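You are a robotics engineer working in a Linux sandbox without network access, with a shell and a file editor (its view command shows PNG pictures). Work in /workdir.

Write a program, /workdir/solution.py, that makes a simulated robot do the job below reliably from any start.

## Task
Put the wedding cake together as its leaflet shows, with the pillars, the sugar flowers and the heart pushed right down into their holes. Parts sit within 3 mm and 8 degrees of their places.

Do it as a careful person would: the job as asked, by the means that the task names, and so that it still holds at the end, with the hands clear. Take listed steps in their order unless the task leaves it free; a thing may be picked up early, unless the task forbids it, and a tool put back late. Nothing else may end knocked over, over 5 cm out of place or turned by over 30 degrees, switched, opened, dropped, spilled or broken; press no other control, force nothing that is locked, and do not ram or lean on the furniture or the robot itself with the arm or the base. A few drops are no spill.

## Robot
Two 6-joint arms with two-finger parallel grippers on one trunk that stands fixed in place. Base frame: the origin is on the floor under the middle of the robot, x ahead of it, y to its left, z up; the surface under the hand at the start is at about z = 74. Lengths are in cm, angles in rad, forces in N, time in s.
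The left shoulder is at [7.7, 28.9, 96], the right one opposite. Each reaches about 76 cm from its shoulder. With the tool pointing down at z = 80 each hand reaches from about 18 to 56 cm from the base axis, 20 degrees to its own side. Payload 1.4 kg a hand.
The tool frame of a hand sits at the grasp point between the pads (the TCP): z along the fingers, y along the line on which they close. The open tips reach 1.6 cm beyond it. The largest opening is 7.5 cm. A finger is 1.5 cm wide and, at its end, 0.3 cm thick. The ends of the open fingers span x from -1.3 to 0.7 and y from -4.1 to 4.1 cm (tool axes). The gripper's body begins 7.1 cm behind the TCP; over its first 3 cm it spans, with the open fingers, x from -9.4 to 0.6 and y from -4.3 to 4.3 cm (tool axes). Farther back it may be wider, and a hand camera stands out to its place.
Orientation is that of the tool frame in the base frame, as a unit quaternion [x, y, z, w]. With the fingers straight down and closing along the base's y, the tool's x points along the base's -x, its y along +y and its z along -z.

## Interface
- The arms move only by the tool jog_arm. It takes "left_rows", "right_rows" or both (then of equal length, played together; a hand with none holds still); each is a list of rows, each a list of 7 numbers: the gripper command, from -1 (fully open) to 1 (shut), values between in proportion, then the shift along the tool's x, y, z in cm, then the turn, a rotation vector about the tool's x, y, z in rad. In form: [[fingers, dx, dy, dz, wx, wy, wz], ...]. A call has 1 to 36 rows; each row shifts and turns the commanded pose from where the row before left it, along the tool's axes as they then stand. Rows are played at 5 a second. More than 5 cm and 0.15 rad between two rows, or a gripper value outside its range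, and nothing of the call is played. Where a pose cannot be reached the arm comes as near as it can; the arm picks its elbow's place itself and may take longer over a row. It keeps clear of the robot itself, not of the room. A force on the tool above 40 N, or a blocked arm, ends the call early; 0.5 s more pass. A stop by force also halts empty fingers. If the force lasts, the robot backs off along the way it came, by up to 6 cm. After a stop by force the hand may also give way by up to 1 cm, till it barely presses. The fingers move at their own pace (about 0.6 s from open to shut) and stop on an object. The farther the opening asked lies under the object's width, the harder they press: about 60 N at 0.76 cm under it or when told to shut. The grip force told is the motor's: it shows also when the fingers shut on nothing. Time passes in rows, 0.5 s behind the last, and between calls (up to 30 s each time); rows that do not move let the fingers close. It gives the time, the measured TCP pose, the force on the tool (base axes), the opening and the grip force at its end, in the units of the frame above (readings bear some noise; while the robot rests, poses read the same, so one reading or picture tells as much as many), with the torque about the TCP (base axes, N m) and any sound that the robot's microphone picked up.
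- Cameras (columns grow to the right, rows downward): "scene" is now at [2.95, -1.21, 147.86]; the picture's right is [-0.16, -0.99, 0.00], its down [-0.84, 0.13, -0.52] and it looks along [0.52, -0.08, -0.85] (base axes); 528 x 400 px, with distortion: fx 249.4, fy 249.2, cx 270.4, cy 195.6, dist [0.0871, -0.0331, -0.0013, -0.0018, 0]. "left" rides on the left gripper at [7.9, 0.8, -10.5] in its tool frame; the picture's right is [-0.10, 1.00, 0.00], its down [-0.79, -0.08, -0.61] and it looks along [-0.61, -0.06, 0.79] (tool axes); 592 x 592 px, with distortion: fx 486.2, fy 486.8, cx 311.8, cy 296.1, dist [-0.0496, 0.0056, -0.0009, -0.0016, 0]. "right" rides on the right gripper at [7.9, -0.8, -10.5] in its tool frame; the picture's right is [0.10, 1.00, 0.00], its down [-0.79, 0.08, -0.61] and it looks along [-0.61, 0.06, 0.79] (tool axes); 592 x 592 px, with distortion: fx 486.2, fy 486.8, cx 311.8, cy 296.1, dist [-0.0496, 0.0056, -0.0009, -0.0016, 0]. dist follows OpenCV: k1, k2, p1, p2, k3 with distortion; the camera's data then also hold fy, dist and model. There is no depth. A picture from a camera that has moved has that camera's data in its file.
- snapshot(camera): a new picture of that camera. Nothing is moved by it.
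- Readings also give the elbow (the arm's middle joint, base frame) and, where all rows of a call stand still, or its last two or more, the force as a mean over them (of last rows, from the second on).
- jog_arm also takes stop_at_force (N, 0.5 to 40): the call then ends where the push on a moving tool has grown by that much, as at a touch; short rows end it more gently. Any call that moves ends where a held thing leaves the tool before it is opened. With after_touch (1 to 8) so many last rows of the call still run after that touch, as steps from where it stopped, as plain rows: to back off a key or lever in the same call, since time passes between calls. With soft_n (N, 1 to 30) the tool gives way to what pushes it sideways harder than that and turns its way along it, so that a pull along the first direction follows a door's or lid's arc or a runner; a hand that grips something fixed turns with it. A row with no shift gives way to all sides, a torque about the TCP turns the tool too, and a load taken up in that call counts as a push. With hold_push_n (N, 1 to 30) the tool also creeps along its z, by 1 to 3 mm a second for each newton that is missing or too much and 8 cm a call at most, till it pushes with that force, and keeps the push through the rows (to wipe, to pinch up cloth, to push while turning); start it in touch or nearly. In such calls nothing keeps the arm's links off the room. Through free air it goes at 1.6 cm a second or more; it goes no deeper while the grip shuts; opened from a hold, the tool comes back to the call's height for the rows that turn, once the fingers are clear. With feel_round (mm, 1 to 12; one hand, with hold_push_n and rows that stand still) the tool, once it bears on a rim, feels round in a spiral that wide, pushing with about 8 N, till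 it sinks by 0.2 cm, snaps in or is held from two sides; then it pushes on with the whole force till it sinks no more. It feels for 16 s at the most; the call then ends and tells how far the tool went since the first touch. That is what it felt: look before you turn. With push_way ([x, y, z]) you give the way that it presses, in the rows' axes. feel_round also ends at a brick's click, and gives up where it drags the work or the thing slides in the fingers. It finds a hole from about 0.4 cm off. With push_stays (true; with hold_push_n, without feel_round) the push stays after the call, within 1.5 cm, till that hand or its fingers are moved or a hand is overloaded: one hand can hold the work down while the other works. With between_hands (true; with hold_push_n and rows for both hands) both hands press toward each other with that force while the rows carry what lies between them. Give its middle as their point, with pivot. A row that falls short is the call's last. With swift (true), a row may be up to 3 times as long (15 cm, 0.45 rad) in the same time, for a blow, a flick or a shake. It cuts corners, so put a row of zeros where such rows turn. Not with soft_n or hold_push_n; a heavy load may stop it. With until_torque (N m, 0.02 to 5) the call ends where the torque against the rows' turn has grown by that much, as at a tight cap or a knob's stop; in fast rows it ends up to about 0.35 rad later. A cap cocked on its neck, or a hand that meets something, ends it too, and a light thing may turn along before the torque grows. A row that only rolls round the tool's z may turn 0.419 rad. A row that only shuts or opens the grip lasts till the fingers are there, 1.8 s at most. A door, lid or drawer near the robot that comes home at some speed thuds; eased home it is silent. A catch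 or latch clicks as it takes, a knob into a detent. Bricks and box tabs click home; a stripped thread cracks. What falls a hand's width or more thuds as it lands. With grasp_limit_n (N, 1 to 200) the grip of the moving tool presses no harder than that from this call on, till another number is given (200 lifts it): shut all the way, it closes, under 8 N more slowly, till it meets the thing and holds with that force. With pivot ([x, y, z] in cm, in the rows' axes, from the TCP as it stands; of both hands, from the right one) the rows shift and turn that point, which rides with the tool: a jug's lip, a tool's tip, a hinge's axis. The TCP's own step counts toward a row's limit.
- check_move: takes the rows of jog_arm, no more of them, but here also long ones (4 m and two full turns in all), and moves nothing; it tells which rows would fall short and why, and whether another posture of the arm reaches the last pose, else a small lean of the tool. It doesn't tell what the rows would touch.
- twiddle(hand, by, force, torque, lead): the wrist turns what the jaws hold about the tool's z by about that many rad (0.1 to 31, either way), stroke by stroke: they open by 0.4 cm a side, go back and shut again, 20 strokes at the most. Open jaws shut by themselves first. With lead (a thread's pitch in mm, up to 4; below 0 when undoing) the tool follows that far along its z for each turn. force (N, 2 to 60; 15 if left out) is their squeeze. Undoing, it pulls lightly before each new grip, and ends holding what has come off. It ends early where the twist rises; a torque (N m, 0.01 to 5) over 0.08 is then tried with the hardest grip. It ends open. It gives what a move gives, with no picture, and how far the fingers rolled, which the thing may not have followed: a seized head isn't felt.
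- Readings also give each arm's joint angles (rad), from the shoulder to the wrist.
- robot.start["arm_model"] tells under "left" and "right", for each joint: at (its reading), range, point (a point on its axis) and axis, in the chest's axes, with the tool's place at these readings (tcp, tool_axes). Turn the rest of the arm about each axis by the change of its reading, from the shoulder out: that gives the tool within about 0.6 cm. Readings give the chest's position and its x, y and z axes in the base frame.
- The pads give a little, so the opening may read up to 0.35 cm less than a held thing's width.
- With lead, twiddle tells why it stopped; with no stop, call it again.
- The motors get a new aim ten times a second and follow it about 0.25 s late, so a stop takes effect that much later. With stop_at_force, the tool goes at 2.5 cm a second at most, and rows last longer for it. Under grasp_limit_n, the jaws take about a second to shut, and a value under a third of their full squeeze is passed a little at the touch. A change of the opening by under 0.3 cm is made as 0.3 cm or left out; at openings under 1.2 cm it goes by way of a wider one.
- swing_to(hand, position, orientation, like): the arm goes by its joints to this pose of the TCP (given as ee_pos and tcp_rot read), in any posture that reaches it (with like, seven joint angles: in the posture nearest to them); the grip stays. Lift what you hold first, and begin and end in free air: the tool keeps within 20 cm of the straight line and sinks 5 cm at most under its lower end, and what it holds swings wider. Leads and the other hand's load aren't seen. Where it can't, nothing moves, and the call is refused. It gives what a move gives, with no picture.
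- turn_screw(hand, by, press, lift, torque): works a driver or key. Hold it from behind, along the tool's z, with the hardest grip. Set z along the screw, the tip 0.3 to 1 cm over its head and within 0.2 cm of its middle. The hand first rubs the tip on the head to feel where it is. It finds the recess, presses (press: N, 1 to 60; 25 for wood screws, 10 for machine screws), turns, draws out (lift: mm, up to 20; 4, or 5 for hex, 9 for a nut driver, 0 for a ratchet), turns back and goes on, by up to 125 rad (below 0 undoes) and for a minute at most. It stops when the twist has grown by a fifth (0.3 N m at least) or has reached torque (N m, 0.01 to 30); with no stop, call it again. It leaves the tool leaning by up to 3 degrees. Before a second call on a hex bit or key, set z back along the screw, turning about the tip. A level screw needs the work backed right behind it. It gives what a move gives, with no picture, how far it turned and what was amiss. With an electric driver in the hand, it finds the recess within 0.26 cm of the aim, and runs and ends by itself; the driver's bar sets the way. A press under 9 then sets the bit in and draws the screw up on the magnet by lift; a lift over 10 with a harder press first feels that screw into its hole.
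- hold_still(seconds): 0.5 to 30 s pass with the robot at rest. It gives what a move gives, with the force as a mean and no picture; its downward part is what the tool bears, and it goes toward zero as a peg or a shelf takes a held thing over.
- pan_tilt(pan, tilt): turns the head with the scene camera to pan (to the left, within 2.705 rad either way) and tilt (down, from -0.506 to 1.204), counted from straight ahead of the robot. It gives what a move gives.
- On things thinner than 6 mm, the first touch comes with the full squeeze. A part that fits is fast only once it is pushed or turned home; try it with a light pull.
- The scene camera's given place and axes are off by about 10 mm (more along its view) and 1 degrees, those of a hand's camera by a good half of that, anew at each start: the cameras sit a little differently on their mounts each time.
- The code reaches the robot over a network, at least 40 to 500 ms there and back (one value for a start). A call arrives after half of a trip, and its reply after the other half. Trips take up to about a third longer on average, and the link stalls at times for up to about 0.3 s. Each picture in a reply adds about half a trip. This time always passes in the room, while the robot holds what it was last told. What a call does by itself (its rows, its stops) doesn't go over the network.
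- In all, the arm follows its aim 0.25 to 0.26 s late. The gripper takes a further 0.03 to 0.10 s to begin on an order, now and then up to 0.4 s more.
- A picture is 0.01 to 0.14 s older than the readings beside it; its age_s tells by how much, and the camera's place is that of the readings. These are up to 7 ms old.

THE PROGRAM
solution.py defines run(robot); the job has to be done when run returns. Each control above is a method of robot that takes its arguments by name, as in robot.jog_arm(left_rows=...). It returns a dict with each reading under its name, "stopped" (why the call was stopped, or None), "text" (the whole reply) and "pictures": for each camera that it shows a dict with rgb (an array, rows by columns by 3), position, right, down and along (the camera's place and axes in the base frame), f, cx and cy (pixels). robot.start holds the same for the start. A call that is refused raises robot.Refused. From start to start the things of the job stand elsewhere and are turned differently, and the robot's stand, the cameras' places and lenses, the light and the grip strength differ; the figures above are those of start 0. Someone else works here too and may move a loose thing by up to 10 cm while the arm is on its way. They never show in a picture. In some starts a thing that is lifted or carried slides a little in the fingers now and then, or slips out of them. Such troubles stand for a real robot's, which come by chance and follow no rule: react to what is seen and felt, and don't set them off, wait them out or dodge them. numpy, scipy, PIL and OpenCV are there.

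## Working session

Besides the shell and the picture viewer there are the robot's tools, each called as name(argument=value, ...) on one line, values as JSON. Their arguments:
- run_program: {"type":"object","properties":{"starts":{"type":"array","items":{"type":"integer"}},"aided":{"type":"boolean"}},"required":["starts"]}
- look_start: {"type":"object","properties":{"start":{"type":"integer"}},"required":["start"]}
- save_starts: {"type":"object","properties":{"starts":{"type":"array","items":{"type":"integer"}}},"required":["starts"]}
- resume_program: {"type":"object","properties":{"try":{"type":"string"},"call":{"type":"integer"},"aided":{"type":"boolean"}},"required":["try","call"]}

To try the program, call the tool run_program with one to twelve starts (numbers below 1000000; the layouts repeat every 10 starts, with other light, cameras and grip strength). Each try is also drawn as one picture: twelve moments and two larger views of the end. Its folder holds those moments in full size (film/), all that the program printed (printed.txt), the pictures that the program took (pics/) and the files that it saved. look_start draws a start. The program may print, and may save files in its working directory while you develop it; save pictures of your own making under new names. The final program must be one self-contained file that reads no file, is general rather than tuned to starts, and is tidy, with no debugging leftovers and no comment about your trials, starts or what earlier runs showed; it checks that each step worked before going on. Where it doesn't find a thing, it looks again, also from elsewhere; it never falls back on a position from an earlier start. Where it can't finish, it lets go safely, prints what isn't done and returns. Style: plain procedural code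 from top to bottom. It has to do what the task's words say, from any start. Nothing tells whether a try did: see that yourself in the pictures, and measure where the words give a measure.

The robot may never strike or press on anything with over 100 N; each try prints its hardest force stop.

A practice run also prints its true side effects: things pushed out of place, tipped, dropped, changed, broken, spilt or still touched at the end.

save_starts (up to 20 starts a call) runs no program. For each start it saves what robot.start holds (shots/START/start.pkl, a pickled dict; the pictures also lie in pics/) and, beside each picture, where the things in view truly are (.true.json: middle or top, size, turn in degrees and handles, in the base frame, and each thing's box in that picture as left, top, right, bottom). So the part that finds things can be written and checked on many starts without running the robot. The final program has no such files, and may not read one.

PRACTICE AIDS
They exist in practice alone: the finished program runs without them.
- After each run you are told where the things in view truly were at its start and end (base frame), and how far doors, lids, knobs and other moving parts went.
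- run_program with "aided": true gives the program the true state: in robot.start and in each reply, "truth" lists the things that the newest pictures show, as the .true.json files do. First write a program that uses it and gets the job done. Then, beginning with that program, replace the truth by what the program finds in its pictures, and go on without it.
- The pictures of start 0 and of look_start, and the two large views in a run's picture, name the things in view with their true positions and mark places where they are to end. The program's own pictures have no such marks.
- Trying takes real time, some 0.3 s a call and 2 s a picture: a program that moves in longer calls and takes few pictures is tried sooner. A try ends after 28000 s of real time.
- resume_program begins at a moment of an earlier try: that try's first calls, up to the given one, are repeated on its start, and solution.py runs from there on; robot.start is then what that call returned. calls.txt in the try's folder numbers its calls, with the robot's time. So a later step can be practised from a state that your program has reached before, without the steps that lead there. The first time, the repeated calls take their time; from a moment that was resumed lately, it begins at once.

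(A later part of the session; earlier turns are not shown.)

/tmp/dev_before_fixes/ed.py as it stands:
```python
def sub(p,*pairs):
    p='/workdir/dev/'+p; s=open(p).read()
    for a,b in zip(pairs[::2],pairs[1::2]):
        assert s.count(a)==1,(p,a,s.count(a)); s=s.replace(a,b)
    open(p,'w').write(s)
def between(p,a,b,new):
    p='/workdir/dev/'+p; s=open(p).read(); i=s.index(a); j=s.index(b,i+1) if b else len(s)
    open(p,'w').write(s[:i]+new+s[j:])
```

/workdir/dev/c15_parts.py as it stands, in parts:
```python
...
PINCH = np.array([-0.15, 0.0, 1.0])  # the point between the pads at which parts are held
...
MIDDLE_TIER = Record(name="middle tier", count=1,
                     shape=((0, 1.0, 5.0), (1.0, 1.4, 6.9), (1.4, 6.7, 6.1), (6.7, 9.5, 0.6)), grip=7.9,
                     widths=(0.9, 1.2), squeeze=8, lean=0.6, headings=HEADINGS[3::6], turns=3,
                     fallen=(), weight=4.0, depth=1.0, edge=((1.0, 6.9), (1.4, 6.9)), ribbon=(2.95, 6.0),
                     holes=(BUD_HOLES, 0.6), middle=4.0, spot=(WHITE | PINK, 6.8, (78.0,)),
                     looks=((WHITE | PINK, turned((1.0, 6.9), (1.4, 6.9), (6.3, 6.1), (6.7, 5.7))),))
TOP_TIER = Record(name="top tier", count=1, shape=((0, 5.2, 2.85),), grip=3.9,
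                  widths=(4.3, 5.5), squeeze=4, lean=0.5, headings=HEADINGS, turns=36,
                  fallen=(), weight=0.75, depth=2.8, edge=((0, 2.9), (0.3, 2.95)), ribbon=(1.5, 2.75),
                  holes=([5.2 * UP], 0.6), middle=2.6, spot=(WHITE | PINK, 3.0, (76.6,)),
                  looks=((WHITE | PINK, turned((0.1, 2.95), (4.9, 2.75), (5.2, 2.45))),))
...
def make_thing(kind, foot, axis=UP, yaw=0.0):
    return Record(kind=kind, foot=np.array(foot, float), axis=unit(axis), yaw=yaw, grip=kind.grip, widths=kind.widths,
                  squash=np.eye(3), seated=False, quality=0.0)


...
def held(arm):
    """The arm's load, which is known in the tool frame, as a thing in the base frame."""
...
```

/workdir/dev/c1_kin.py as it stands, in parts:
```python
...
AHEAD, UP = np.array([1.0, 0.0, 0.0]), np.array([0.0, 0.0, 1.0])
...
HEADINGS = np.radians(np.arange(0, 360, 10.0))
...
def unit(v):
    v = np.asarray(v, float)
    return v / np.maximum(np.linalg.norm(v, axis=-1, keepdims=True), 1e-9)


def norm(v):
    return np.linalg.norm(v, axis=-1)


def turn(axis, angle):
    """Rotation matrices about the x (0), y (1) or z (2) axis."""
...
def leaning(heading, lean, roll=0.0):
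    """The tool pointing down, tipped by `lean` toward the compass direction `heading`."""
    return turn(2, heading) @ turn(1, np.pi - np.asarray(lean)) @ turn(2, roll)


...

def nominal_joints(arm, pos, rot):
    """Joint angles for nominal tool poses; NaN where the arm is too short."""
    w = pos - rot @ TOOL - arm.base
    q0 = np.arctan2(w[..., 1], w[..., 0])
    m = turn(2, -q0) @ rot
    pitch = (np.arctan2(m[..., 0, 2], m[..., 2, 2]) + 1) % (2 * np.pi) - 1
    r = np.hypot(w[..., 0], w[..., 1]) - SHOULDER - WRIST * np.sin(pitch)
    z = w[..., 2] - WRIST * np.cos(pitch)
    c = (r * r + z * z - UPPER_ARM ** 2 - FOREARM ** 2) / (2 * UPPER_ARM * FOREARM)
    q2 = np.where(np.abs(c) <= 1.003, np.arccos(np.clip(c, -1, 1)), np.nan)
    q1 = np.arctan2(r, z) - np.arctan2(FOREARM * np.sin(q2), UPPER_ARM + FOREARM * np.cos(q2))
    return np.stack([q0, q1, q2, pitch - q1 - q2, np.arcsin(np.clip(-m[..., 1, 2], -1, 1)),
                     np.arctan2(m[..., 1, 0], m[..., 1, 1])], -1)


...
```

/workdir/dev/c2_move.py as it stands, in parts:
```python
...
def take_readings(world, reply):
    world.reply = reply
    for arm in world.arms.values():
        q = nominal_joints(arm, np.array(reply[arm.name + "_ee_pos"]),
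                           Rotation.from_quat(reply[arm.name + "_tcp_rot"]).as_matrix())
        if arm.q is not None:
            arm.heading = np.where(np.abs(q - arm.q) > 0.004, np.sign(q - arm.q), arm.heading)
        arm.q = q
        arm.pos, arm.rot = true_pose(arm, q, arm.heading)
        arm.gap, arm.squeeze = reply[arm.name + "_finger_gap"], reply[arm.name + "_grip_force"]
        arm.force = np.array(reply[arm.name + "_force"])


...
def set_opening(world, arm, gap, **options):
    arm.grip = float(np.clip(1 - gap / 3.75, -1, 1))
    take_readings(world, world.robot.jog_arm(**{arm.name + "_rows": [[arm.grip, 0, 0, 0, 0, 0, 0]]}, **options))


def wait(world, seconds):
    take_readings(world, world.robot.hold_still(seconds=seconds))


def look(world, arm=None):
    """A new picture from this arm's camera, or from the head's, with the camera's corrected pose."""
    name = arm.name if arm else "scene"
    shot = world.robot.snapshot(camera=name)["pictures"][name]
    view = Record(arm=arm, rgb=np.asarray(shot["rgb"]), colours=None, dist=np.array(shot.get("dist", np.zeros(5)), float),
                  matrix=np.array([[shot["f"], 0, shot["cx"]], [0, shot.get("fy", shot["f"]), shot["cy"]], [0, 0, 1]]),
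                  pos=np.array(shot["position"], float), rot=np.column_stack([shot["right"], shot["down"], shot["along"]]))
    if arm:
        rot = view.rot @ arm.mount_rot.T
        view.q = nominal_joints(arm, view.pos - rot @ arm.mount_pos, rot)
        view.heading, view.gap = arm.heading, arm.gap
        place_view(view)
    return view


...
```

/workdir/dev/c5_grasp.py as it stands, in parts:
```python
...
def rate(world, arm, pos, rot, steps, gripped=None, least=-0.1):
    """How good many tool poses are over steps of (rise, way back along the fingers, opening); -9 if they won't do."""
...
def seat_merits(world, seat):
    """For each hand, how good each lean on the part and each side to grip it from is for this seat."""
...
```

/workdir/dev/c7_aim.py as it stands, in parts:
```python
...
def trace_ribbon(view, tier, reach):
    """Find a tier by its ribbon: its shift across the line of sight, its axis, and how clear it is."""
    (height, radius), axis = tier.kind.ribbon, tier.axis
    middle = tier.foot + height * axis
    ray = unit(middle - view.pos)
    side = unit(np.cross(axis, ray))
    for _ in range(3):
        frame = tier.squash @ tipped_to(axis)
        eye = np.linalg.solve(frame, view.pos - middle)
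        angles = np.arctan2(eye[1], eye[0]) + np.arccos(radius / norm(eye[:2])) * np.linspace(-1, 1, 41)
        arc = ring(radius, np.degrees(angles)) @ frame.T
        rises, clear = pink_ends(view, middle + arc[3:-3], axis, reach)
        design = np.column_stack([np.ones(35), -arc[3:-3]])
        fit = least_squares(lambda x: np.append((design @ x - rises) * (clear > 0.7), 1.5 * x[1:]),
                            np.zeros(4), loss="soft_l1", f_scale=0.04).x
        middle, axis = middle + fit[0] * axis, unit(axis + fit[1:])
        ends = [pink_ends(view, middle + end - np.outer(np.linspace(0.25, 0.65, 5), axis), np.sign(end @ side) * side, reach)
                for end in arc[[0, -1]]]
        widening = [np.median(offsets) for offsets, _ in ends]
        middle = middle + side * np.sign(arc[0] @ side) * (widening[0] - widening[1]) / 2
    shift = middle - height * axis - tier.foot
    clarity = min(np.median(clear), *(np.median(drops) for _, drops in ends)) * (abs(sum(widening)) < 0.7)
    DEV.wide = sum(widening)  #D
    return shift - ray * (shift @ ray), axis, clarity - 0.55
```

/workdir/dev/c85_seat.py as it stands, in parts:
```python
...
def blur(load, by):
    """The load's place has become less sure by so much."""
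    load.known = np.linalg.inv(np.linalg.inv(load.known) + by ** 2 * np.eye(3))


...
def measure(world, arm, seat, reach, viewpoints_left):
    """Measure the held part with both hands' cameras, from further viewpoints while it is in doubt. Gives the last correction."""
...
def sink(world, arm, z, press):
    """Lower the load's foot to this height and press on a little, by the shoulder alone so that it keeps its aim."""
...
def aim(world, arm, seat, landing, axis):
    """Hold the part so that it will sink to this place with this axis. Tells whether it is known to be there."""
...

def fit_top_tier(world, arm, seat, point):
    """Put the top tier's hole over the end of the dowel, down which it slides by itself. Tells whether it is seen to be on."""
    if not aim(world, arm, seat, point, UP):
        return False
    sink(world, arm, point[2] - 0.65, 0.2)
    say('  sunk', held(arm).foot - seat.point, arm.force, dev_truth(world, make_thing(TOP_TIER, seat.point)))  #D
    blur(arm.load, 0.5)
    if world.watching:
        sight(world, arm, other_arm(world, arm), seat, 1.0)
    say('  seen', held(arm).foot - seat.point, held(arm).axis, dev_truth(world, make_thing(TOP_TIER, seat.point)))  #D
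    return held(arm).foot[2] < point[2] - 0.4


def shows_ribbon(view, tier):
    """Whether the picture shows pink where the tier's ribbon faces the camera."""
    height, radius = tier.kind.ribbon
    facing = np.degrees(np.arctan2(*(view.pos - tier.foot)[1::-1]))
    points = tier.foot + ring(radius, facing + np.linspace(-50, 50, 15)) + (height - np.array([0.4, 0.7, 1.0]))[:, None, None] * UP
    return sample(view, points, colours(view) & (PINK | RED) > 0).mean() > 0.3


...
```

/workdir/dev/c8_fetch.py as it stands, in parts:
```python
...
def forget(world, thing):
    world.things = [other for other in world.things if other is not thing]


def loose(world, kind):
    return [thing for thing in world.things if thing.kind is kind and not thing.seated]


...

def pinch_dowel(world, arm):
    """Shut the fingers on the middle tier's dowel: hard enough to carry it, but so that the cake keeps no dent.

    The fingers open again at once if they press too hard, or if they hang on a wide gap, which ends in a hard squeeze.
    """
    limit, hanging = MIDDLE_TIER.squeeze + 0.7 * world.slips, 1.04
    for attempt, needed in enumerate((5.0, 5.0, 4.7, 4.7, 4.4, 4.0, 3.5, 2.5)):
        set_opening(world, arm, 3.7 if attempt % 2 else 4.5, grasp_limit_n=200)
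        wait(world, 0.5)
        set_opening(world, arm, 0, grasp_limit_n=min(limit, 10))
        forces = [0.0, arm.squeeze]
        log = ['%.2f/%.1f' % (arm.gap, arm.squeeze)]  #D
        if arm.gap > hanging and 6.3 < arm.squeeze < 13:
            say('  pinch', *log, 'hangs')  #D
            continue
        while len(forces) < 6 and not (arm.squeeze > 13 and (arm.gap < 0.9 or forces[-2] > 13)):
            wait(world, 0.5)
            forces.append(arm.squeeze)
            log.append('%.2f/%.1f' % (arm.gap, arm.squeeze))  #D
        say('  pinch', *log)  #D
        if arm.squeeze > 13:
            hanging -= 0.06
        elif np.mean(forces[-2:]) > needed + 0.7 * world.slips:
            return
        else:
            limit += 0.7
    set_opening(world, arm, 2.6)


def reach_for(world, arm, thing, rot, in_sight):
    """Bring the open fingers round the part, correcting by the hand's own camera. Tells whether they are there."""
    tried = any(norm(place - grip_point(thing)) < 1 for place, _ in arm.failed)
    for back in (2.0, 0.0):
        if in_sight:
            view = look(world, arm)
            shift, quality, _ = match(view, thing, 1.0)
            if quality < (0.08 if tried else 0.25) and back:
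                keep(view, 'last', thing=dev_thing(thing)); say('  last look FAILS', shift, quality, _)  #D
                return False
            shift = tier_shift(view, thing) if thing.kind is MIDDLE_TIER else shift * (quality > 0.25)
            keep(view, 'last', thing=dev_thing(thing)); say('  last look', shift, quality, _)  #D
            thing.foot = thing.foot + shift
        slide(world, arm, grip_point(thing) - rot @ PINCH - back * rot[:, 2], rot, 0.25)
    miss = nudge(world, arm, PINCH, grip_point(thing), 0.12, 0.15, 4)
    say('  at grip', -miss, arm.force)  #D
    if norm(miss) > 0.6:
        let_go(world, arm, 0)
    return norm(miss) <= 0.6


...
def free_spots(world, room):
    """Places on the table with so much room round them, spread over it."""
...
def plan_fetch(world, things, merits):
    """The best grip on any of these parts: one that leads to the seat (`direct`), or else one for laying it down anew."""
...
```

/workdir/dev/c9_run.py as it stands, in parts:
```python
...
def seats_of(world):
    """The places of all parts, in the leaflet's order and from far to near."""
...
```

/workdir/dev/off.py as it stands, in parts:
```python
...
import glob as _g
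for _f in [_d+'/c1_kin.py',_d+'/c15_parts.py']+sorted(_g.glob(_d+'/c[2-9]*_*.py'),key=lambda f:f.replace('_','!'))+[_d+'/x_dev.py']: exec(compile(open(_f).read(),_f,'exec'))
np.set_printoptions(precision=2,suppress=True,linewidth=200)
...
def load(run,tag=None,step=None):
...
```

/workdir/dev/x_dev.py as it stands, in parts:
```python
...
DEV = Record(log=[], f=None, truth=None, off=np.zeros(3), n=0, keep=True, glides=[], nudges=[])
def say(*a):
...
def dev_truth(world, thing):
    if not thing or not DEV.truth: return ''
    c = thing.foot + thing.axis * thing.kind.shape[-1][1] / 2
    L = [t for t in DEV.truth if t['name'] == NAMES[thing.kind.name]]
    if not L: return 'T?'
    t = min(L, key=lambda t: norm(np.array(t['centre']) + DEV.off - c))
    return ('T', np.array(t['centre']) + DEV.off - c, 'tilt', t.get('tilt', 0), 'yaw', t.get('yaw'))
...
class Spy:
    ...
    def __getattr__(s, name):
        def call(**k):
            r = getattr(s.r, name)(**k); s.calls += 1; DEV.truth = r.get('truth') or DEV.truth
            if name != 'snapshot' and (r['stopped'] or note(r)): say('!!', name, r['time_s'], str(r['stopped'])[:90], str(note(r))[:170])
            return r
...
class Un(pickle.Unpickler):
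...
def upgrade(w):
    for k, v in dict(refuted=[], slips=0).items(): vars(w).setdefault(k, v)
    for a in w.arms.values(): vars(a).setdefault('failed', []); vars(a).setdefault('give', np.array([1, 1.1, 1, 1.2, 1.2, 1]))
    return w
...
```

```bash
cd /workdir; for s in 50 57; do grep -B12 -A14 CRASH runs/056_start$s/log.txt | cut -c1-170; done; grep -h -B3 -A3 "NO LAY" runs/056_start5[134]/log.txt | cut -c1-150
```

```text
    sight l [-.20 -.29 .21] -0.55 moved [.00 .00 .00] tip [.38 .20 2.68] axis [.05 .03 1.00]
   aim 4 miss [.45 .24 1.28] twist [.03 -.05 -.00] doubt 1.12 (T [-.31 -.17 -.27] tilt 90 yaw 28.00)
    sight r [.08 -.11 -.00] -0.55 moved [.00 .00 .00] tip [.33 .15 2.58] axis [.07 .04 1.00]
    sight l [-.20 -.29 .21] -0.55 moved [.00 .00 .00] tip [.33 .15 2.58] axis [.07 .04 1.00]
   aim 5 miss [.40 .19 1.18] twist [.04 -.07 -.00] doubt 1.12 (T [-.21 -.16 .03] tilt 90 yaw 24.00)
!! jog_arm 1021.40 None ["right hand out of reach, approached as far as the arm can: row 1 (row 1: the arm can't take that pose from this posture; short by 1.7 cm and 0.0
    sight r [.18 -.05 .16] -0.55 moved [-.03 .04 .00] tip [-.06 .03 1.59] axis [.10 .06 .99]
    sight l [-.20 -.29 .21] -0.55 moved [.00 .00 .00] tip [-.06 .03 1.59] axis [.10 .06 .99]
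   aim 6 miss [-.01 .05 .19] twist [.06 -.10 .00] doubt 1.12 (T [-.10 -.17 .03] tilt 90 yaw 23.00)
    sight r [.13 .12 .15] -0.55 moved [-.12 .18 .00] tip [.34 .10 2.12] axis [.08 .04 1.00]
    sight l [-.20 -.29 .21] -0.55 moved [.00 .00 .00] tip [.34 .10 2.12] axis [.08 .04 1.00]
   aim 7 miss [.40 .14 .72] twist [.04 -.08 -.00] doubt 1.12 (T [-.24 -.02 .39] tilt 90 yaw 25.00)
CRASH ~^^^^^^^^^^^^^^^^^^^^^^^^^^^^^
  File "solution.py", line 1929, in aim
    nudge(world, arm, load.foot, landing + sinking_way(arm) * HOVER, 0.05, 0.25, 3)
    ~~~~~^^^^^^^^^^^^^^^^^^^^^^^^^^^^^^^^^^^^^^^^^^^^^^^^^^^^^^^^^^^^^^^^^^^^^^^^^^
  File "solution.py", line 408, in nudge
    play(world, arm, [start + lead + wanted * np.where(far, 1.2, 2.2), start + wanted + 0.8 * far * lead, start + wanted])
    ~~~~^^^^^^^^^^^^^^^^^^^^^^^^^^^^^^^^^^^^^^^^^^^^^^^^^^^^^^^^^^^^^^^^^^^^^^^^^^^^^^^^^^^^^^^^^^^^^^^^^^^^^^^^^^^^^^^^^^
  File "solution.py", line 328, in play
    aims = spaced(arm, arm.aim, np.clip(aims, JOINT_LOW + 0.005, JOINT_HIGH - 0.005))
  File "solution.py", line 296, in spaced
    count = int(8 * effort(arm, np.linspace(start, aim, 9)).max() / longest) + 1
            ~~~^^^^^^^^^^^^^^^^^^^^^^^^^^^^^^^^^^^^^^^^^^^^^^^^^^^^^^^^^^^^^
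ValueError: cannot convert float NaN to integer

    turn 1.49 yaw -118.15 (T [.05 -.50 -.15] tilt 9 yaw -170.00)
    sight r [.09 -.04 .09] -0.55 moved [-.33 .25 .22] tip [-.45 .11 1.47] axis [-.17 -.00 .99]
   aim 3 miss [.05 .18 .00] twist [.00 .00 -.03] doubt 1.21 (T [.05 -.50 -.15] tilt 9 yaw -170.00)
    turn 0.79 yaw -119.20 (T [.07 -.56 -.11] tilt 9 yaw -172.00)
    sight r [.09 -.04 .09] -0.55 moved [-.32 .26 .35] tip [-.58 -.18 1.33] axis [-.17 .01 .99]
   aim 4 miss [-.08 -.11 .00] twist [.01 -.00 -.01] doubt 1.22 (T [.07 -.56 -.11] tilt 9 yaw -172.00)
    turn 1.87 yaw -116.83 (T [-.01 -.58 -.14] tilt 9 yaw -172.00)
    sight r [.09 -.04 .09] -0.55 moved [-.27 .23 .41] tip [-.51 -.03 1.25] axis [-.16 .00 .99]
   aim 5 miss [-.00 .03 .00] twist [.01 -.00 -.05] doubt 1.22 (T [-.01 -.58 -.14] tilt 9 yaw -172.00)
  TRY 1 [-.51 -.03 1.25] out 0.63 t 684.20
    turn -15.56 yaw -135.70 (T [.16 -.43 -.10] tilt 9 yaw -175.00)
  watch ([.18 .58 -.79] 30.39 -1.40) t 696.10
CRASH ~~~~~~~~~~~~~~~~~~~~~~~~~~^^^^^^^^^^^^^^^^^^^^
  File "solution.py", line 1507, in trace_ribbon
    fit = least_squares(lambda x: np.append((design @ x - rises) * (clear > 0.7), 1.5 * x[1:]),
          ~~~~~~~~~~~~~^^^^^^^^^^^^^^^^^^^^^^^^^^^^^^^^^^^^^^^^^^^^^^^^^^^^^^^^^^^^^^^^^^^^^^^^
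                        np.zeros(4), loss="soft_l1", f_scale=0.04).x
                        ^^^^^^^^^^^^^^^^^^^^^^^^^^^^^^^^^^^^^^^^^^
    return func(*args, **kwargs)
    raise ValueError("Residuals are not finite in the initial point.")
ValueError: Residuals are not finite in the initial point.

  seen [.21 -.06 .08] [.00 -.04 1.00] (T [.30 -.20 .00] tilt 3 yaw 67.00)
  TRY 6 [.21 -.06 .08] out 4.30 t 645.30
  PUT FAILED True 4.30
  NO LAY DOWN 0
  follow cake [.00 .00 .00] 0.20 9
  follow cake [.08 .00 .00] 0.26 9
  follow cake [.00 .16 .00] 0.30 9
--
  seen [.50 .57 .09] [.03 .03 1.00] (T [.60 .60 -.10] tilt 3 yaw 173.00)
  TRY 6 [.50 .57 .09] out 4.47 t 808.90
  PUT FAILED True 4.47
  NO LAY DOWN 0
  follow cake [.00 .00 .00] 0.26 9
  follow cake [.08 -.08 .00] 0.26 9
  follow cake [.00 .16 .00] 0.20 9
--
  seen [.14 .09 .16] [.08 .06 .99] (T [.40 .40 -.10] tilt 7 yaw 64.00)
  TRY 6 [.14 .09 .16] out 4.64 t 590.00
  PUT FAILED True 4.64
  NO LAY DOWN 0
  follow cake [.16 .08 .00] 0.22 9
  follow cake [.00 .00 .00] 0.27 9
  follow cake [.00 .08 .00] 0.21 9
```

```bash
cd /workdir; cat dev/c4_plan.py dev/c6_start.py
```

```text
# ---------------------------------------------------------------- keeping clear

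# A finger as rows of balls: z, radius and the x of each ball.
FINGER = ((1.3, 0.3, (-0.3, 0.25)), (0.5, 0.35, (-0.95, -0.3, 0.3)), (-0.5, 0.45, (-1.6, -0.7, 0.25)),
          (-1.8, 0.6, (-2.3, -1.05, 0.15)), (-3.3, 0.8, (-3.1, -1.55, 0.0)), (-5.0, 0.95, (-4.1, -2.05, 0.0)),
          (-6.5, 1.1, (-5.0, -2.5, 0.0)))
PALM = [(x, y, -8.7, 1.9) for x in (-7.8, -5.3, -2.8, -0.3) for y in (-4.3, -1.5, 1.5, 4.3)]
MOTOR = [(-4.4, 0, -12, 3.4), (-4.4, 0, -15.5, 3.6), (-4.4, 0, -19, 3.6)]
BRACKET = [(x, 0, -12, 1.3) for x in (0.5, 3.0, 5.5)]
BODY = [(-6, 0, 0, 20, 46, 2.5, 91.5), (6, 30, 0, 0, 0, 6.5, 102), (6, -30, 0, 0, 0, 6.5, 102)]


def hand_balls(arm, gap):
    """Balls (x, y, z, radius) that cover a hand, in its tool frame."""
    fingers = [(x, side * (gap / 2 + r), z, r) for z, r, xs in FINGER for x in xs for side in (-1, 1)]
    return np.array(fingers + PALM + MOTOR + BRACKET + [(8.6, 0.8 * arm.side, -11.4, 2.2)])


def arm_balls(arm, q, gap):
    """Middles (..., n, 3) and radii of the balls that cover the whole arm at joint angles q."""
    pos, rot = true_pose(arm, q)
    hand = hand_balls(arm, gap)
    joints = chain(arm, q + arm.zero)[2]
    links = [joints[..., i, :] * (1 - s) + joints[..., i + 1, :] * s
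             for i, shares in ((3, (0.5, 1.0)), (2, (0.2, 0.4, 0.6, 0.8, 1.0)), (1, (0.3, 0.55, 0.8, 1.0)))
             for s in shares]
    middles = np.concatenate([pos[..., None, :] + hand[:, :3] @ np.swapaxes(rot, -1, -2), np.stack(links, -2)], -2)
    return middles, np.concatenate([hand[:, 3], np.full(len(links), 4.8)])


def distance_to(solids, points, flat=0.0):
    """From points (or level discs of radius `flat`) to the nearest solid.

    A solid stands on the table: x, y, yaw, half length, half width, rounding and top.
    """
    nearest = points[..., 2] - TABLE_Z
    for x, y, yaw, length, width, rounding, top in solids:
        dx, dy, c, s = points[..., 0] - x, points[..., 1] - y, np.cos(yaw), np.sin(yaw)
        along, across = np.abs(c * dx + s * dy) - length, np.abs(c * dy - s * dx) - width
        beside = np.hypot(np.maximum(along, 0), np.maximum(across, 0)) - rounding - flat \
            + np.minimum(np.maximum(along, across), 0)
        above = points[..., 2] - top
        nearest = np.minimum(nearest, np.where((beside > 0) & (above > 0), np.hypot(beside, above), np.maximum(beside, above)))
    return nearest


def between_arms(first, second):
    """The gap between sets of balls: the first (..., n, 3), the second (m, 3)."""
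    (a, a_radii), (b, b_radii) = first, second
    squares = (a * a).sum(-1)[..., None] + (b * b).sum(-1) - 2 * a @ b.T
    return (np.sqrt(np.maximum(squares, 0)) - a_radii[:, None] - b_radii).min((-1, -2))


def solids_of(world, things, gripped=None):
    """The fixtures and these things as solids, but for the piece that is to be gripped at this point."""
    solids = BODY + [solid for fixture in world.fixtures.values() for solid in fixture]
    for thing in things:
        upright, lying = abs(thing.axis[2]), norm(thing.axis[:2])
        for low, high, radius in thing.kind.shape:
            middle, half = thing.foot + thing.axis * (low + high) / 2, (high - low) / 2
            if gripped is None or norm(gripped - middle) > half or norm(np.cross(gripped - middle, thing.axis)) > 0.01:
                solids.append((*middle[:2], np.arctan2(thing.axis[1], thing.axis[0]), half * lying, radius * (1 - upright),
                               radius * upright, middle[2] + half * upright + radius * lying))
    return solids


def clearance(world, arm, q, gap=None, gripped=None):
    """The room around the arm and its load at joint angles q (..., 6); -9 out of reach.

    With a `gap` the room is that for working with the fingers so far apart: the load and the other arm
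    don't count, and the room round the hand's body counts less.
    """
    room = np.full(q.shape[:-1], -9.0)
    good = (joint_room(q) > 0.04) & (np.nan_to_num(q[..., 2]) > 0.2)
    if good.any():
        other = other_arm(world, arm)
        solids = solids_of(world, world.things + ([held(other)] if other.load else []), gripped)
        middles, radii = arm_balls(arm, q[good], gap or max(arm.gap, 3.75 * (1 - arm.grip)))
        free = distance_to(solids, middles[:, :-4]) - radii[:-4]
        free = np.where(gap and radii[:-4] > 1.2, np.minimum(free - 0.3, 0.4 * free), free).min(-1)
        if arm.load and not gap:
            pos, rot = true_pose(arm, q[good])
            for low, high, radius in arm.load.kind.shape:
                ball = min(radius, (high - low) / 2)
                heights = np.linspace(low + ball, high - ball, int((high - low) / 1.6) + 1)[:, None]
                points = pos[:, None] + (arm.load.foot + heights * arm.load.frame[:, 2]) @ np.swapaxes(rot, -1, -2)
                free = np.minimum(free, distance_to(solids, points, radius - ball).min(-1) - ball)
        if not gap:
            free = np.minimum(free, between_arms((middles, radii), arm_balls(other, other.q, other.gap)) - 3.0)
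        room[good] = free
    return room


def other_arm(world, arm):
    return world.arms[HANDS[arm.name == "left"]]


def find_route(world, arm, goal, margin=3.0):
    """Joint angles that lead to the goal with room to spare, a heavy load upright; None if there are none."""
    ends = np.array([arm.q, goal])
    (pos, rot), end_room = chain(arm, ends)[:2], clearance(world, arm, ends)
    stops = ends[:, None] + np.zeros((2, 400, 6))
    spread = np.linspace(0, 1, 400)[:, None]
    for end in (0, 1):
        shift = world.random.uniform([-22, -14, 0], [6, 14, 22], (400, 3)) * spread ** 0.7
        shift += (pos[1 - end] - pos[end]) * world.random.uniform(0, 0.4, (400, 1)) * spread
        tip = turn(1, world.random.uniform(-0.9, 0.2, 400) * spread[:, 0] * (arm.weight == 0))
        stops[end] = nominal_joints(arm, pos[end] + shift, rot[end] @ tip)
    corners = np.stack([arm.q + 0 * stops[0], *stops, goal + 0 * stops[0]], 1)
    corners[0, 1:3] = ends
    corners = corners[(joint_room(corners[:, 1:3]).min(1) > 0) | (np.arange(400) == 0)]
    if arm.weight:
        ways = straight_way(arm, corners[:, :-1], corners[:, 1:], 12).reshape(len(corners), -1, 6)
    else:
        ways = np.linspace(corners[:, :-1], corners[:, 1:], 12, axis=2).reshape(len(corners), -1, 6)
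    ways = ways[joint_room(ways[:, 1:]).min(1) > 0.0]
    best, route = -0.9 * margin, None
    for way in ways[np.argsort(effort(arm, ways).sum(1))]:
        way = np.vstack([arm.q, spaced(arm, arm.q, way[1:], 0.45)]) if effort(arm, way).max() > 0.45 else way
        points = chain(arm, way)[0]
        wanted = np.minimum(margin, (np.maximum(end_room, -1) - 0.3 + 0.3 * norm(points[:, None] - pos)).min(1))
        room = clearance(world, arm, way[2:])
        spare = np.where(room < np.minimum(wanted[2:], 0.8), -9, room - wanted[2:]).min()
        if spare > best:
            best, route = spare, way
        if spare > -0.3:
            break
    return route


def back_off(world, arm):
    """Leave a tight place, the fingers as they are, on the straight way that gains room soonest."""
    wanted, arm.grip = arm.grip, max(arm.grip, 1 - arm.gap / 3.75)
    ways = unit(world.random.normal(size=(200, 3)) + UP - arm.rot[:, 2])
    q = joints_for(arm, arm.pos + ways[:, None] * np.arange(1.0, 7)[:, None], arm.rot)
    way = q[np.minimum(clearance(world, arm, q), [0.6, 1, 2, 3, 3, 3]).sum(1).argmax()]
    say('  back off', arm.name, float(clearance(world, arm, arm.q)), clearance(world, arm, way))  #D
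    if joint_room(way).min() > 0:
        glide(world, arm, way, 0.3)
    arm.grip = wanted


def travel(world, arm, goal):
    """Go to the joint angles around whatever is in the way. Tells whether the arm got there."""
    if not joint_room(goal) > 0:
        return False
    cramped = clearance(world, arm, arm.q) < 0.8
    route = None if cramped and not arm.load else find_route(world, arm, goal)
    if route is None and cramped:
        back_off(world, arm)
        route = find_route(world, arm, goal)
    return route is not None and glide(world, arm, route, 0.5 if arm.weight else 0.9)


def park(world, arm):
    goal = np.array([0.75 * arm.side, -0.3, 1.6, 1.4, 0, 0])
    return norm(arm.q - goal) < 0.1 or travel(world, arm, goal)


def travel_to_best(world, arm, postures, scores):
    """Go to the best of the postures to which there is a way. Gives its number, or None."""
    scores = np.array(scores, float)
    for _ in range(4):
        if not len(scores) or scores.max() < -8:
            break
        best = scores.argmax()
        if travel(world, arm, postures[best]):
            return best
        scores[norm(postures - postures[best]) < 0.25] = -9
    return None


def viewpoints(world, arm, target, near, far, rows=(-0.35, -0.2), count=9000):
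    """Postures that put the target in the picture, clear of the fingers, with their lines of sight and distances."""
    random = world.random.uniform
    facing = np.arctan2(*(target - arm.base)[1::-1])
    rots = leaning(facing + random(-2.4, 2.4, count), random(-0.5, 1.6, count), random(-1.8, 1.8, count))
    rays = apply(rots @ arm.cam_rot, unit(random([-0.1, rows[0], 1], [0.1, rows[1], 1], (count, 3))))
    distances = random(near, far, count)
    q = joints_for(arm, target - rays * distances[:, None] - rots @ arm.cam_pos, rots)
    good = np.flatnonzero((joint_room(q) > 0.08) & (rays[:, 2] < 0))[:1500]
    good = good[clearance(world, arm, q[good]) > 1.8]
    return q[good], rays[good], distances[good]


def open_view(world, arm, target, rays, without=None):
    """How widely the lines of sight to the target pass everything else, the other arm too."""
    back = np.array([1.0, 1.6, 2.3, 3, 4, 5, 6, 7, 8.5, 10, 12, 14, 17, 20])
    points = target - rays[:, None] * back[:, None]
    other = other_arm(world, arm)
    middles, radii = arm_balls(other, other.q, other.gap)
    solids = solids_of(world, [thing for thing in world.things if thing is not without])
    return np.minimum(distance_to(solids, points), (norm(points[:, :, None] - middles) - radii).min(-1)).min(-1)


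# ---------------------------------------------------------------- getting ready

def cake_in(view):
    """The bottom tier's x, y and yaw from its three holes for the pillars; None if it doesn't show."""
    _, places, widths = holes_on_level(view, CAKE_TOP)
    for trio in combinations(places[np.abs(np.log(widths / 1.7)) < 0.3], 3):
        cubes = ((trio - np.mean(trio, 0)) @ [1, 1j, 0] / 4.6) ** 3
        if np.abs(cubes - cubes.mean()).max() < 0.45 and 0.6 < abs(cubes.mean()) < 1.6:
            return np.array([*np.mean(trio, 0)[:2], np.angle(cubes.mean()) / 3])
    return None


def look_down(world, target, distance):
    """A picture of the target from as nearly above as the nearer arm can take it; None if it can't get there."""
    arm = world.arms[HANDS[int(target[1] < 0)]]
    park(world, other_arm(world, arm))
    q, rays, distances = viewpoints(world, arm, np.array(target), 0.85 * distance, 1.4 * distance, (-0.2, -0.1))
    scores = -2 * rays[:, 2] - np.abs(np.log(distances / distance)) + ease_of(q) - 0.2 * norm(q[:, 4:])
    return None if travel_to_best(world, arm, q, scores) is None else look(world, arm)


def search_cake(world):
    for x, y in ((48, 0), (38, -1), (58, 0), (48, 20), (48, -20), (35, 25), (35, -25), (58, 25), (58, -25)):
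        view = look_down(world, (x, y, CAKE_TOP), 38)
        cake = view and cake_in(view)
        if cake is not None:
            return cake
    return None


def sight_cake(world, arm, count=12):
    """Take pictures of the bottom tier from postures that differ as much as they can."""
    middle, random = np.array([*world.cake[:2], CAKE_TOP]), world.random.uniform
    facing = np.arctan2(*(middle - arm.base)[1::-1])
    rots = leaning(facing + random(-0.9, 0.9, 1500), random(-0.2, 0.8, 1500), random(-0.8, 0.8, 1500))
    rays = apply(rots @ arm.cam_rot, unit(random([-0.1, -0.25, 1], [0.1, -0.08, 1], (1500, 3))))
    q = joints_for(arm, middle - rays * random(21, 33, (1500, 1)) - rots @ arm.cam_pos, rots)
    q = q[(clearance(world, arm, q) > 2) & (joint_room(q) > 0.15) & (np.nan_to_num(q[:, 2]) > 0.4) & (rays[:, 2] < -0.55)]
    chosen, views = [0] * (len(q) > 0), []
    while 0 < len(chosen) < count:
        chosen.append(norm(q[:, None] - q[chosen]).min(1).argmax())
    while chosen:
        nearest = min(chosen, key=lambda i: norm(q[i] - arm.q))
        chosen.remove(nearest)
        if travel(world, arm, q[nearest]):
            views.append(look(world, arm))
            add_sight(world, views[-1], 4.5)
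    if views:
        arm.tips, arm.table_colour = find_fingertips(views), table_colour(views, world.cake)


def set_cake(world, cake):
    """Note where the cake stands, with all that sits on it."""
    for thing in world.things:
        if thing.seated:
            thing.foot = turn(2, cake[2] - world.cake[2]) @ (thing.foot - world.cake * [1, 1, 0]) + cake * [1, 1, 0]
    world.cake, world.fixtures["cake"] = cake, [(*cake, 0, 0, 9.9, CAKE_TOP), (*cake, 0, 0, 12, 75.2)]


def open_holes(world):
    """The holes that show from above in the cake as it is now, each with its width."""
    solids = solids_of(world, [thing for thing in world.things if thing.seated])
    holes = {(*mark, seat.width) for seat in seats_of(world) for mark in seat.marks}
    return np.array([hole for hole in sorted(holes) if abs(distance_to(solids, np.array(hole[:3]))) < 0.2])


def cake_move(view, cake, holes):
    """The shift and turn of the cake that best put these holes on dark round spots, and how dark those are."""
    span = 0.08 * np.arange(-250, 251)
    x, y = np.meshgrid(span, span, indexing="ij")
    darkness = {}
    for z, width in {tuple(hole[2:]) for hole in holes}:
        logs = np.log(sample(view, np.stack([cake[0] + x, cake[1] + y, z + 0 * x], -1)).mean(2) + 10)
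        radius, quarter = (a[232:-232, 232:-232] for a in (np.hypot(x, y) / width, 2 * (x > 0) + (y > 0)))
        parts = [radius < 0.4] + [(np.abs(radius - 0.68) < 0.12) & (quarter == i) for i in range(4)]
        inside, *around = (cv2.filter2D(logs, -1, np.float32(part / part.sum())) for part in parts)
        darkness[z, width] = cv2.GaussianBlur(np.clip(np.min(around, 0) - inside, 0, 0.8), (0, 0), 1.5)
    turns = np.arange(-0.6, 0.61, 0.02)
    scores = np.zeros((len(turns), 281, 281))
    for score, angle in zip(scores, turns):
        corners = 110 + np.rint((holes[:, :2] - cake[:2]) @ turn(2, -angle)[:2, :2] / 0.08).astype(int)
        for (row, column), hole in zip(corners, holes):
            score += darkness[tuple(hole[2:])][row:row + 281, column:column + 281] / len(holes)
    scores -= 0.01 * np.hypot(x, y)[110:391, 110:391] + 0.1 * np.abs(turns)[:, None, None]
    best = np.unravel_index(scores.argmax(), scores.shape)
    return np.array([span[110 + best[1]], span[110 + best[2]], turns[best[0]]]), scores[best]


def follow_cake(world):
    """Look whether the cake has been moved."""
    holes = open_holes(world)
    for x, y in world.cake[:2] + [(0, 0), (-7, 0), (0, 8), (0, -8)]:
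        view = look_down(world, (x, y, holes[:, 2].mean()), 30)
        move, darkness = cake_move(view, world.cake, holes) if view else (None, 0)
        say('  follow cake', move, float(darkness), len(holes))  #D
        if darkness > 0.28:
            if norm(move * [1, 1, 8]) > 0.6:
                set_cake(world, world.cake + move)
            return


def get_ready(world):
    """Find the bottom tier and calibrate both arms on it. Tells whether that worked."""
    world.fixtures["unknown"] = [(45, 0, 0, 25, 70, 0, 88), (67, 0, 0, 20, 70, 0, 101)]
    for arm in world.arms.values():
        take_over(world, arm)
    for arm in world.arms.values():
        park(world, arm)
    for _ in range(3):
        world.cake = world.cake_guess = search_cake(world)
        if world.cake is None:
            continue
        world.fixtures["unknown"][1] = (world.cake[0] + 28, 0, 0, 20, 70, 0, 101)
        for arm in world.arms.values():
            arm.sights = []
            park(world, other_arm(world, arm))
            sight_cake(world, arm)
        if min(len(arm.sights) for arm in world.arms.values()) >= 8 and calibrate(world) < 5:
            set_cake(world, world.cake)
            return True
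    return False


def scan(world, places, distance):
    views = [look_down(world, (x, y, TABLE_Z + 2), distance) for x, y in places]
    return [view for view in views if view]


def sweep(world, xs, ys, distance):
    """Pictures of the table on both sides of the cake, row by row."""
    return scan(world, [world.cake[:2] + [x, side * y] for side in (-1, 1) for row, y in enumerate(ys)
                        for x in xs[::(-1) ** row]], distance)


def survey(world):
    """Find the table's extent, the fixtures and the parts."""
    views = sweep(world, (-13, 5), (9, 22, 36, 48), 38)
    find_fixtures(world, views)
    views += sweep(world, (-16, -3, 9), (15, 31, 47), 32)
    grid = grid_around(*world.cake[:2], 25, 62)
    world.table = cv2.convexHull(np.float32(grid[cv2.blur(top_view(views, grid, TABLE_Z, GREEN), (7, 7)) > 0.7][:, :2]))
    del world.fixtures["unknown"]
    find_parts(world, views, grid)


def find_again(world, kind, near=None):
    """Search for missing parts of a kind: round the place where one was last seen, then all over the table."""
    on_cake = (CAKE_TOP + 1.2, MIDDLE_TOP + 1.2)
    say('  FIND AGAIN', kind.name, near, missing(world, kind))  #D
    if near is not None and missing(world, kind):
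        places = np.maximum(near[:2] + ring(7, (45, 135, 225, 315))[:, :2], [22, -99])
        find_parts(world, scan(world, places, 32), grid_around(*near[:2], 16, 16), on_cake)
    if missing(world, kind):
        shift = world.random.uniform(-3, 3)
        views = sweep(world, np.array([-16, -3, 10]) + shift, np.array([5, 17, 29, 41, 53]) + shift, 32)
        find_parts(world, views, grid_around(*world.cake[:2], 25, 62), on_cake, 0.3 if loose(world, kind) else 0.14)
```

```bash
cd /workdir; python3 - <<'E'
exec(open('/workdir/dev/ed.py').read())
between('c85_seat.py','def fit_top_tier','def shows_ribbon','''def fit_top_tier(world, arm, seat, point):
    """Put the top tier over the end of the dowel, held so loosely that its hole is round. Let go, it slides down by itself."""
    if not aim(world, arm, seat, point - 0.08 * unit(arm.rot[:, 2] * [1, 1, 0]), UP):
        return False
    set_opening(world, arm, 5.15)
    sink(world, arm, point[2] - 0.55, 0.15)
    say('  sunk', held(arm).foot - seat.point, arm.gap, arm.squeeze, dev_truth(world, make_thing(TOP_TIER, seat.point)))  #D
    blur(arm.load, 0.5)
    measure(world, arm, seat, 1.0, 1)
    say('  seen', held(arm).foot - seat.point, held(arm).axis, dev_truth(world, make_thing(TOP_TIER, seat.point)))  #D
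    off = held(arm).foot - seat.point
    return off[2] < -0.3 and norm(off[:2]) < 0.45


''')
between('c8_fetch.py','def pinch_dowel','def reach_for','''def pinch_dowel(world, arm):
    """Shut the fingers on the middle tier's dowel: hard enough to carry it, but so that the cake keeps no dent.

    They open again at once if they press too hard, or if they stall at the first touch, which tends to end that way.
    """
    limit, needed, touch = MIDDLE_TIER.squeeze + 0.7 * world.slips, 5.0 + 0.7 * world.slips, 1.055
    for attempt in range(14):
        set_opening(world, arm, (4.5, 3.7, 4.2, 3.9, 4.7)[attempt % 5], grasp_limit_n=200)
        wait(world, 0.5)
        set_opening(world, arm, 0, grasp_limit_n=min(limit, 10))
        forces = [arm.squeeze]
        log = ['%.2f/%.1f' % (arm.gap, arm.squeeze)]  #D
        if arm.gap > touch and arm.squeeze < 13 and (attempt < 7 or arm.squeeze > 6.3):
            say('  pinch', *log, 'hangs')  #D
            continue
        too_hard = arm.squeeze > 13 and arm.gap < touch - 0.17
        while len(forces) < 5 and not too_hard:
            wait(world, 0.5)
            too_hard = arm.squeeze > 19 or arm.squeeze > 13 and (arm.gap < 0.9 or forces[-1] > 13)
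            forces.append(arm.squeeze)
            log.append('%.2f/%.1f' % (arm.gap, arm.squeeze))  #D
        say('  pinch', *log)  #D
        if too_hard:
            touch -= 0.03
        elif np.mean(forces[-2:]) > needed:
            return
        else:
            limit, needed = limit + 0.7, needed - 0.3
    set_opening(world, arm, 2.6)


''')
sub('c7_aim.py','np.arccos(radius / norm(eye[:2]))','np.arccos(min(radius / norm(eye[:2]), 0.9))')
sub('c1_kin.py','def nominal_joints(arm, pos, rot):','def nominal_joints(arm, pos, rot, slack=0.003):','np.abs(c) <= 1.003','np.abs(c) <= 1 + slack')
sub('c2_move.py','''Rotation.from_quat(reply[arm.name + "_tcp_rot"]).as_matrix())''','''Rotation.from_quat(reply[arm.name + "_tcp_rot"]).as_matrix(), np.inf)''','view.pos - rot @ arm.mount_pos, rot)','view.pos - rot @ arm.mount_pos, rot, np.inf)')
sub('x_dev.py',"        def call(**k):\n","        def call(**k):\n            if s.calls > getattr(DEV, 'budget', 2600): raise RuntimeError('BUDGET')\n")
E
dev/o <<'E'
d,_=Un(open('runs/056_start51/w14.pkl','rb')).load(); w=Record(**d); upgrade(w)
seat=seats_of(w)[14]; m=seat_merits(w,seat); t=loose(w,TOP_TIER)[0]; p=plan_fetch(w,[t],m); arm=p.arm
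frame=p.rot.T; arm.load=Record(kind=TOP_TIER,foot=PINCH-3.9*frame[:,2],frame=frame,widths=t.widths); forget(w,t)
print(arm.name, np.arccos(-p.rot[2,2]), t.foot)
S=free_spots(w,4.8); print(np.array(S))
rots=turn(2,HEADINGS)@frame.T
for s in S:
    pos=s+0.05*UP-rots@arm.load.foot
    print([rate(w,arm,pos,rots,st).max().round(1) for st in (((0,0,7),),((3,0,5.5),),((0,4.5,7),))])
E
```

```text
left 0.5235987755982987 [42.68 53.05 73.96]
[[ 36.89  21.51  74.  ]
 [ 44.09  23.91  74.  ]
 [ 57.29 -14.49  74.  ]
 [ 38.09  28.71  74.  ]
 [ 30.89  13.11  74.  ]
 [ 56.09 -21.69  74.  ]
 [ 45.29  31.11  74.  ]
 [ 63.29 -19.29  74.  ]
 [ 58.49 -28.89  74.  ]
 [ 42.89 -43.29  74.  ]]
[np.float64(2.2), np.float64(2.2), np.float64(2.2)]
[np.float64(2.2), np.float64(2.2), np.float64(2.2)]
[np.float64(-9.0), np.float64(-9.0), np.float64(-9.0)]
[np.float64(2.2), np.float64(2.2), np.float64(2.2)]
[np.float64(2.2), np.float64(2.2), np.float64(2.2)]
[np.float64(-9.0), np.float64(-9.0), np.float64(-9.0)]
[np.float64(2.2), np.float64(2.2), np.float64(2.2)]
[np.float64(-9.0), np.float64(-9.0), np.float64(-9.0)]
[np.float64(-9.0), np.float64(-9.0), np.float64(-9.0)]
[np.float64(-9.0), np.float64(-9.0), np.float64(-9.0)]
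```

```bash
cd /workdir; dev/st 056_start51 14 zzz 12 | grep "lifted\|plan"; dev/o <<'E'
d,_=Un(open('runs/056_start51/w14.pkl','rb')).load(); w=Record(**d); upgrade(w)
seat=seats_of(w)[14]; m=seat_merits(w,seat); t=loose(w,TOP_TIER)[0]; p=plan_fetch(w,[t],m); arm=p.arm; forget(w,t)
S=free_spots(w,4.8)
for lean in (.5,.7,.9,1.0,1.1,1.2,1.3):
    frame=leaning(0,lean).T; foot=PINCH-3.9*frame[:,2]
    rots=turn(2,HEADINGS)@frame.T
    print(lean,[float(rate(w,arm,s+0.05*UP-rots@foot,rots,((0,0,7),(3,0,5.5),(0,4.5,7))).max().round(1)) for s in S])
E
```

```text
  plan 4.37 0 left t 356.10
  lifted gap 4.70 3.50 lean 0.52 pinch [-.18 -.00 1.03] (T [-.11 -.57 -.17] tilt 0 yaw 126.00)
0.5 [2.2, 2.2, -9.0, 2.2, 2.2, -9.0, 2.2, -9.0, -9.0, -9.0]
0.7 [2.2, 2.2, -9.0, 2.2, 2.1, -9.0, 2.2, -9.0, -9.0, -9.0]
0.9 [2.1, 2.2, 1.8, 2.1, 2.1, -9.0, 2.2, -9.0, -9.0, -9.0]
1.0 [1.7, 1.8, 1.0, 1.7, 1.6, -9.0, 1.8, -9.0, -9.0, -9.0]
1.1 [-9.0, -9.0, -9.0, -9.0, -9.0, -9.0, -9.0, -9.0, -9.0, -9.0]
1.2 [-9.0, -9.0, -9.0, -9.0, -9.0, -9.0, -9.0, -9.0, -9.0, -9.0]
1.3 [-9.0, -9.0, -9.0, -9.0, -9.0, -9.0, -9.0, -9.0, -9.0, -9.0]
```

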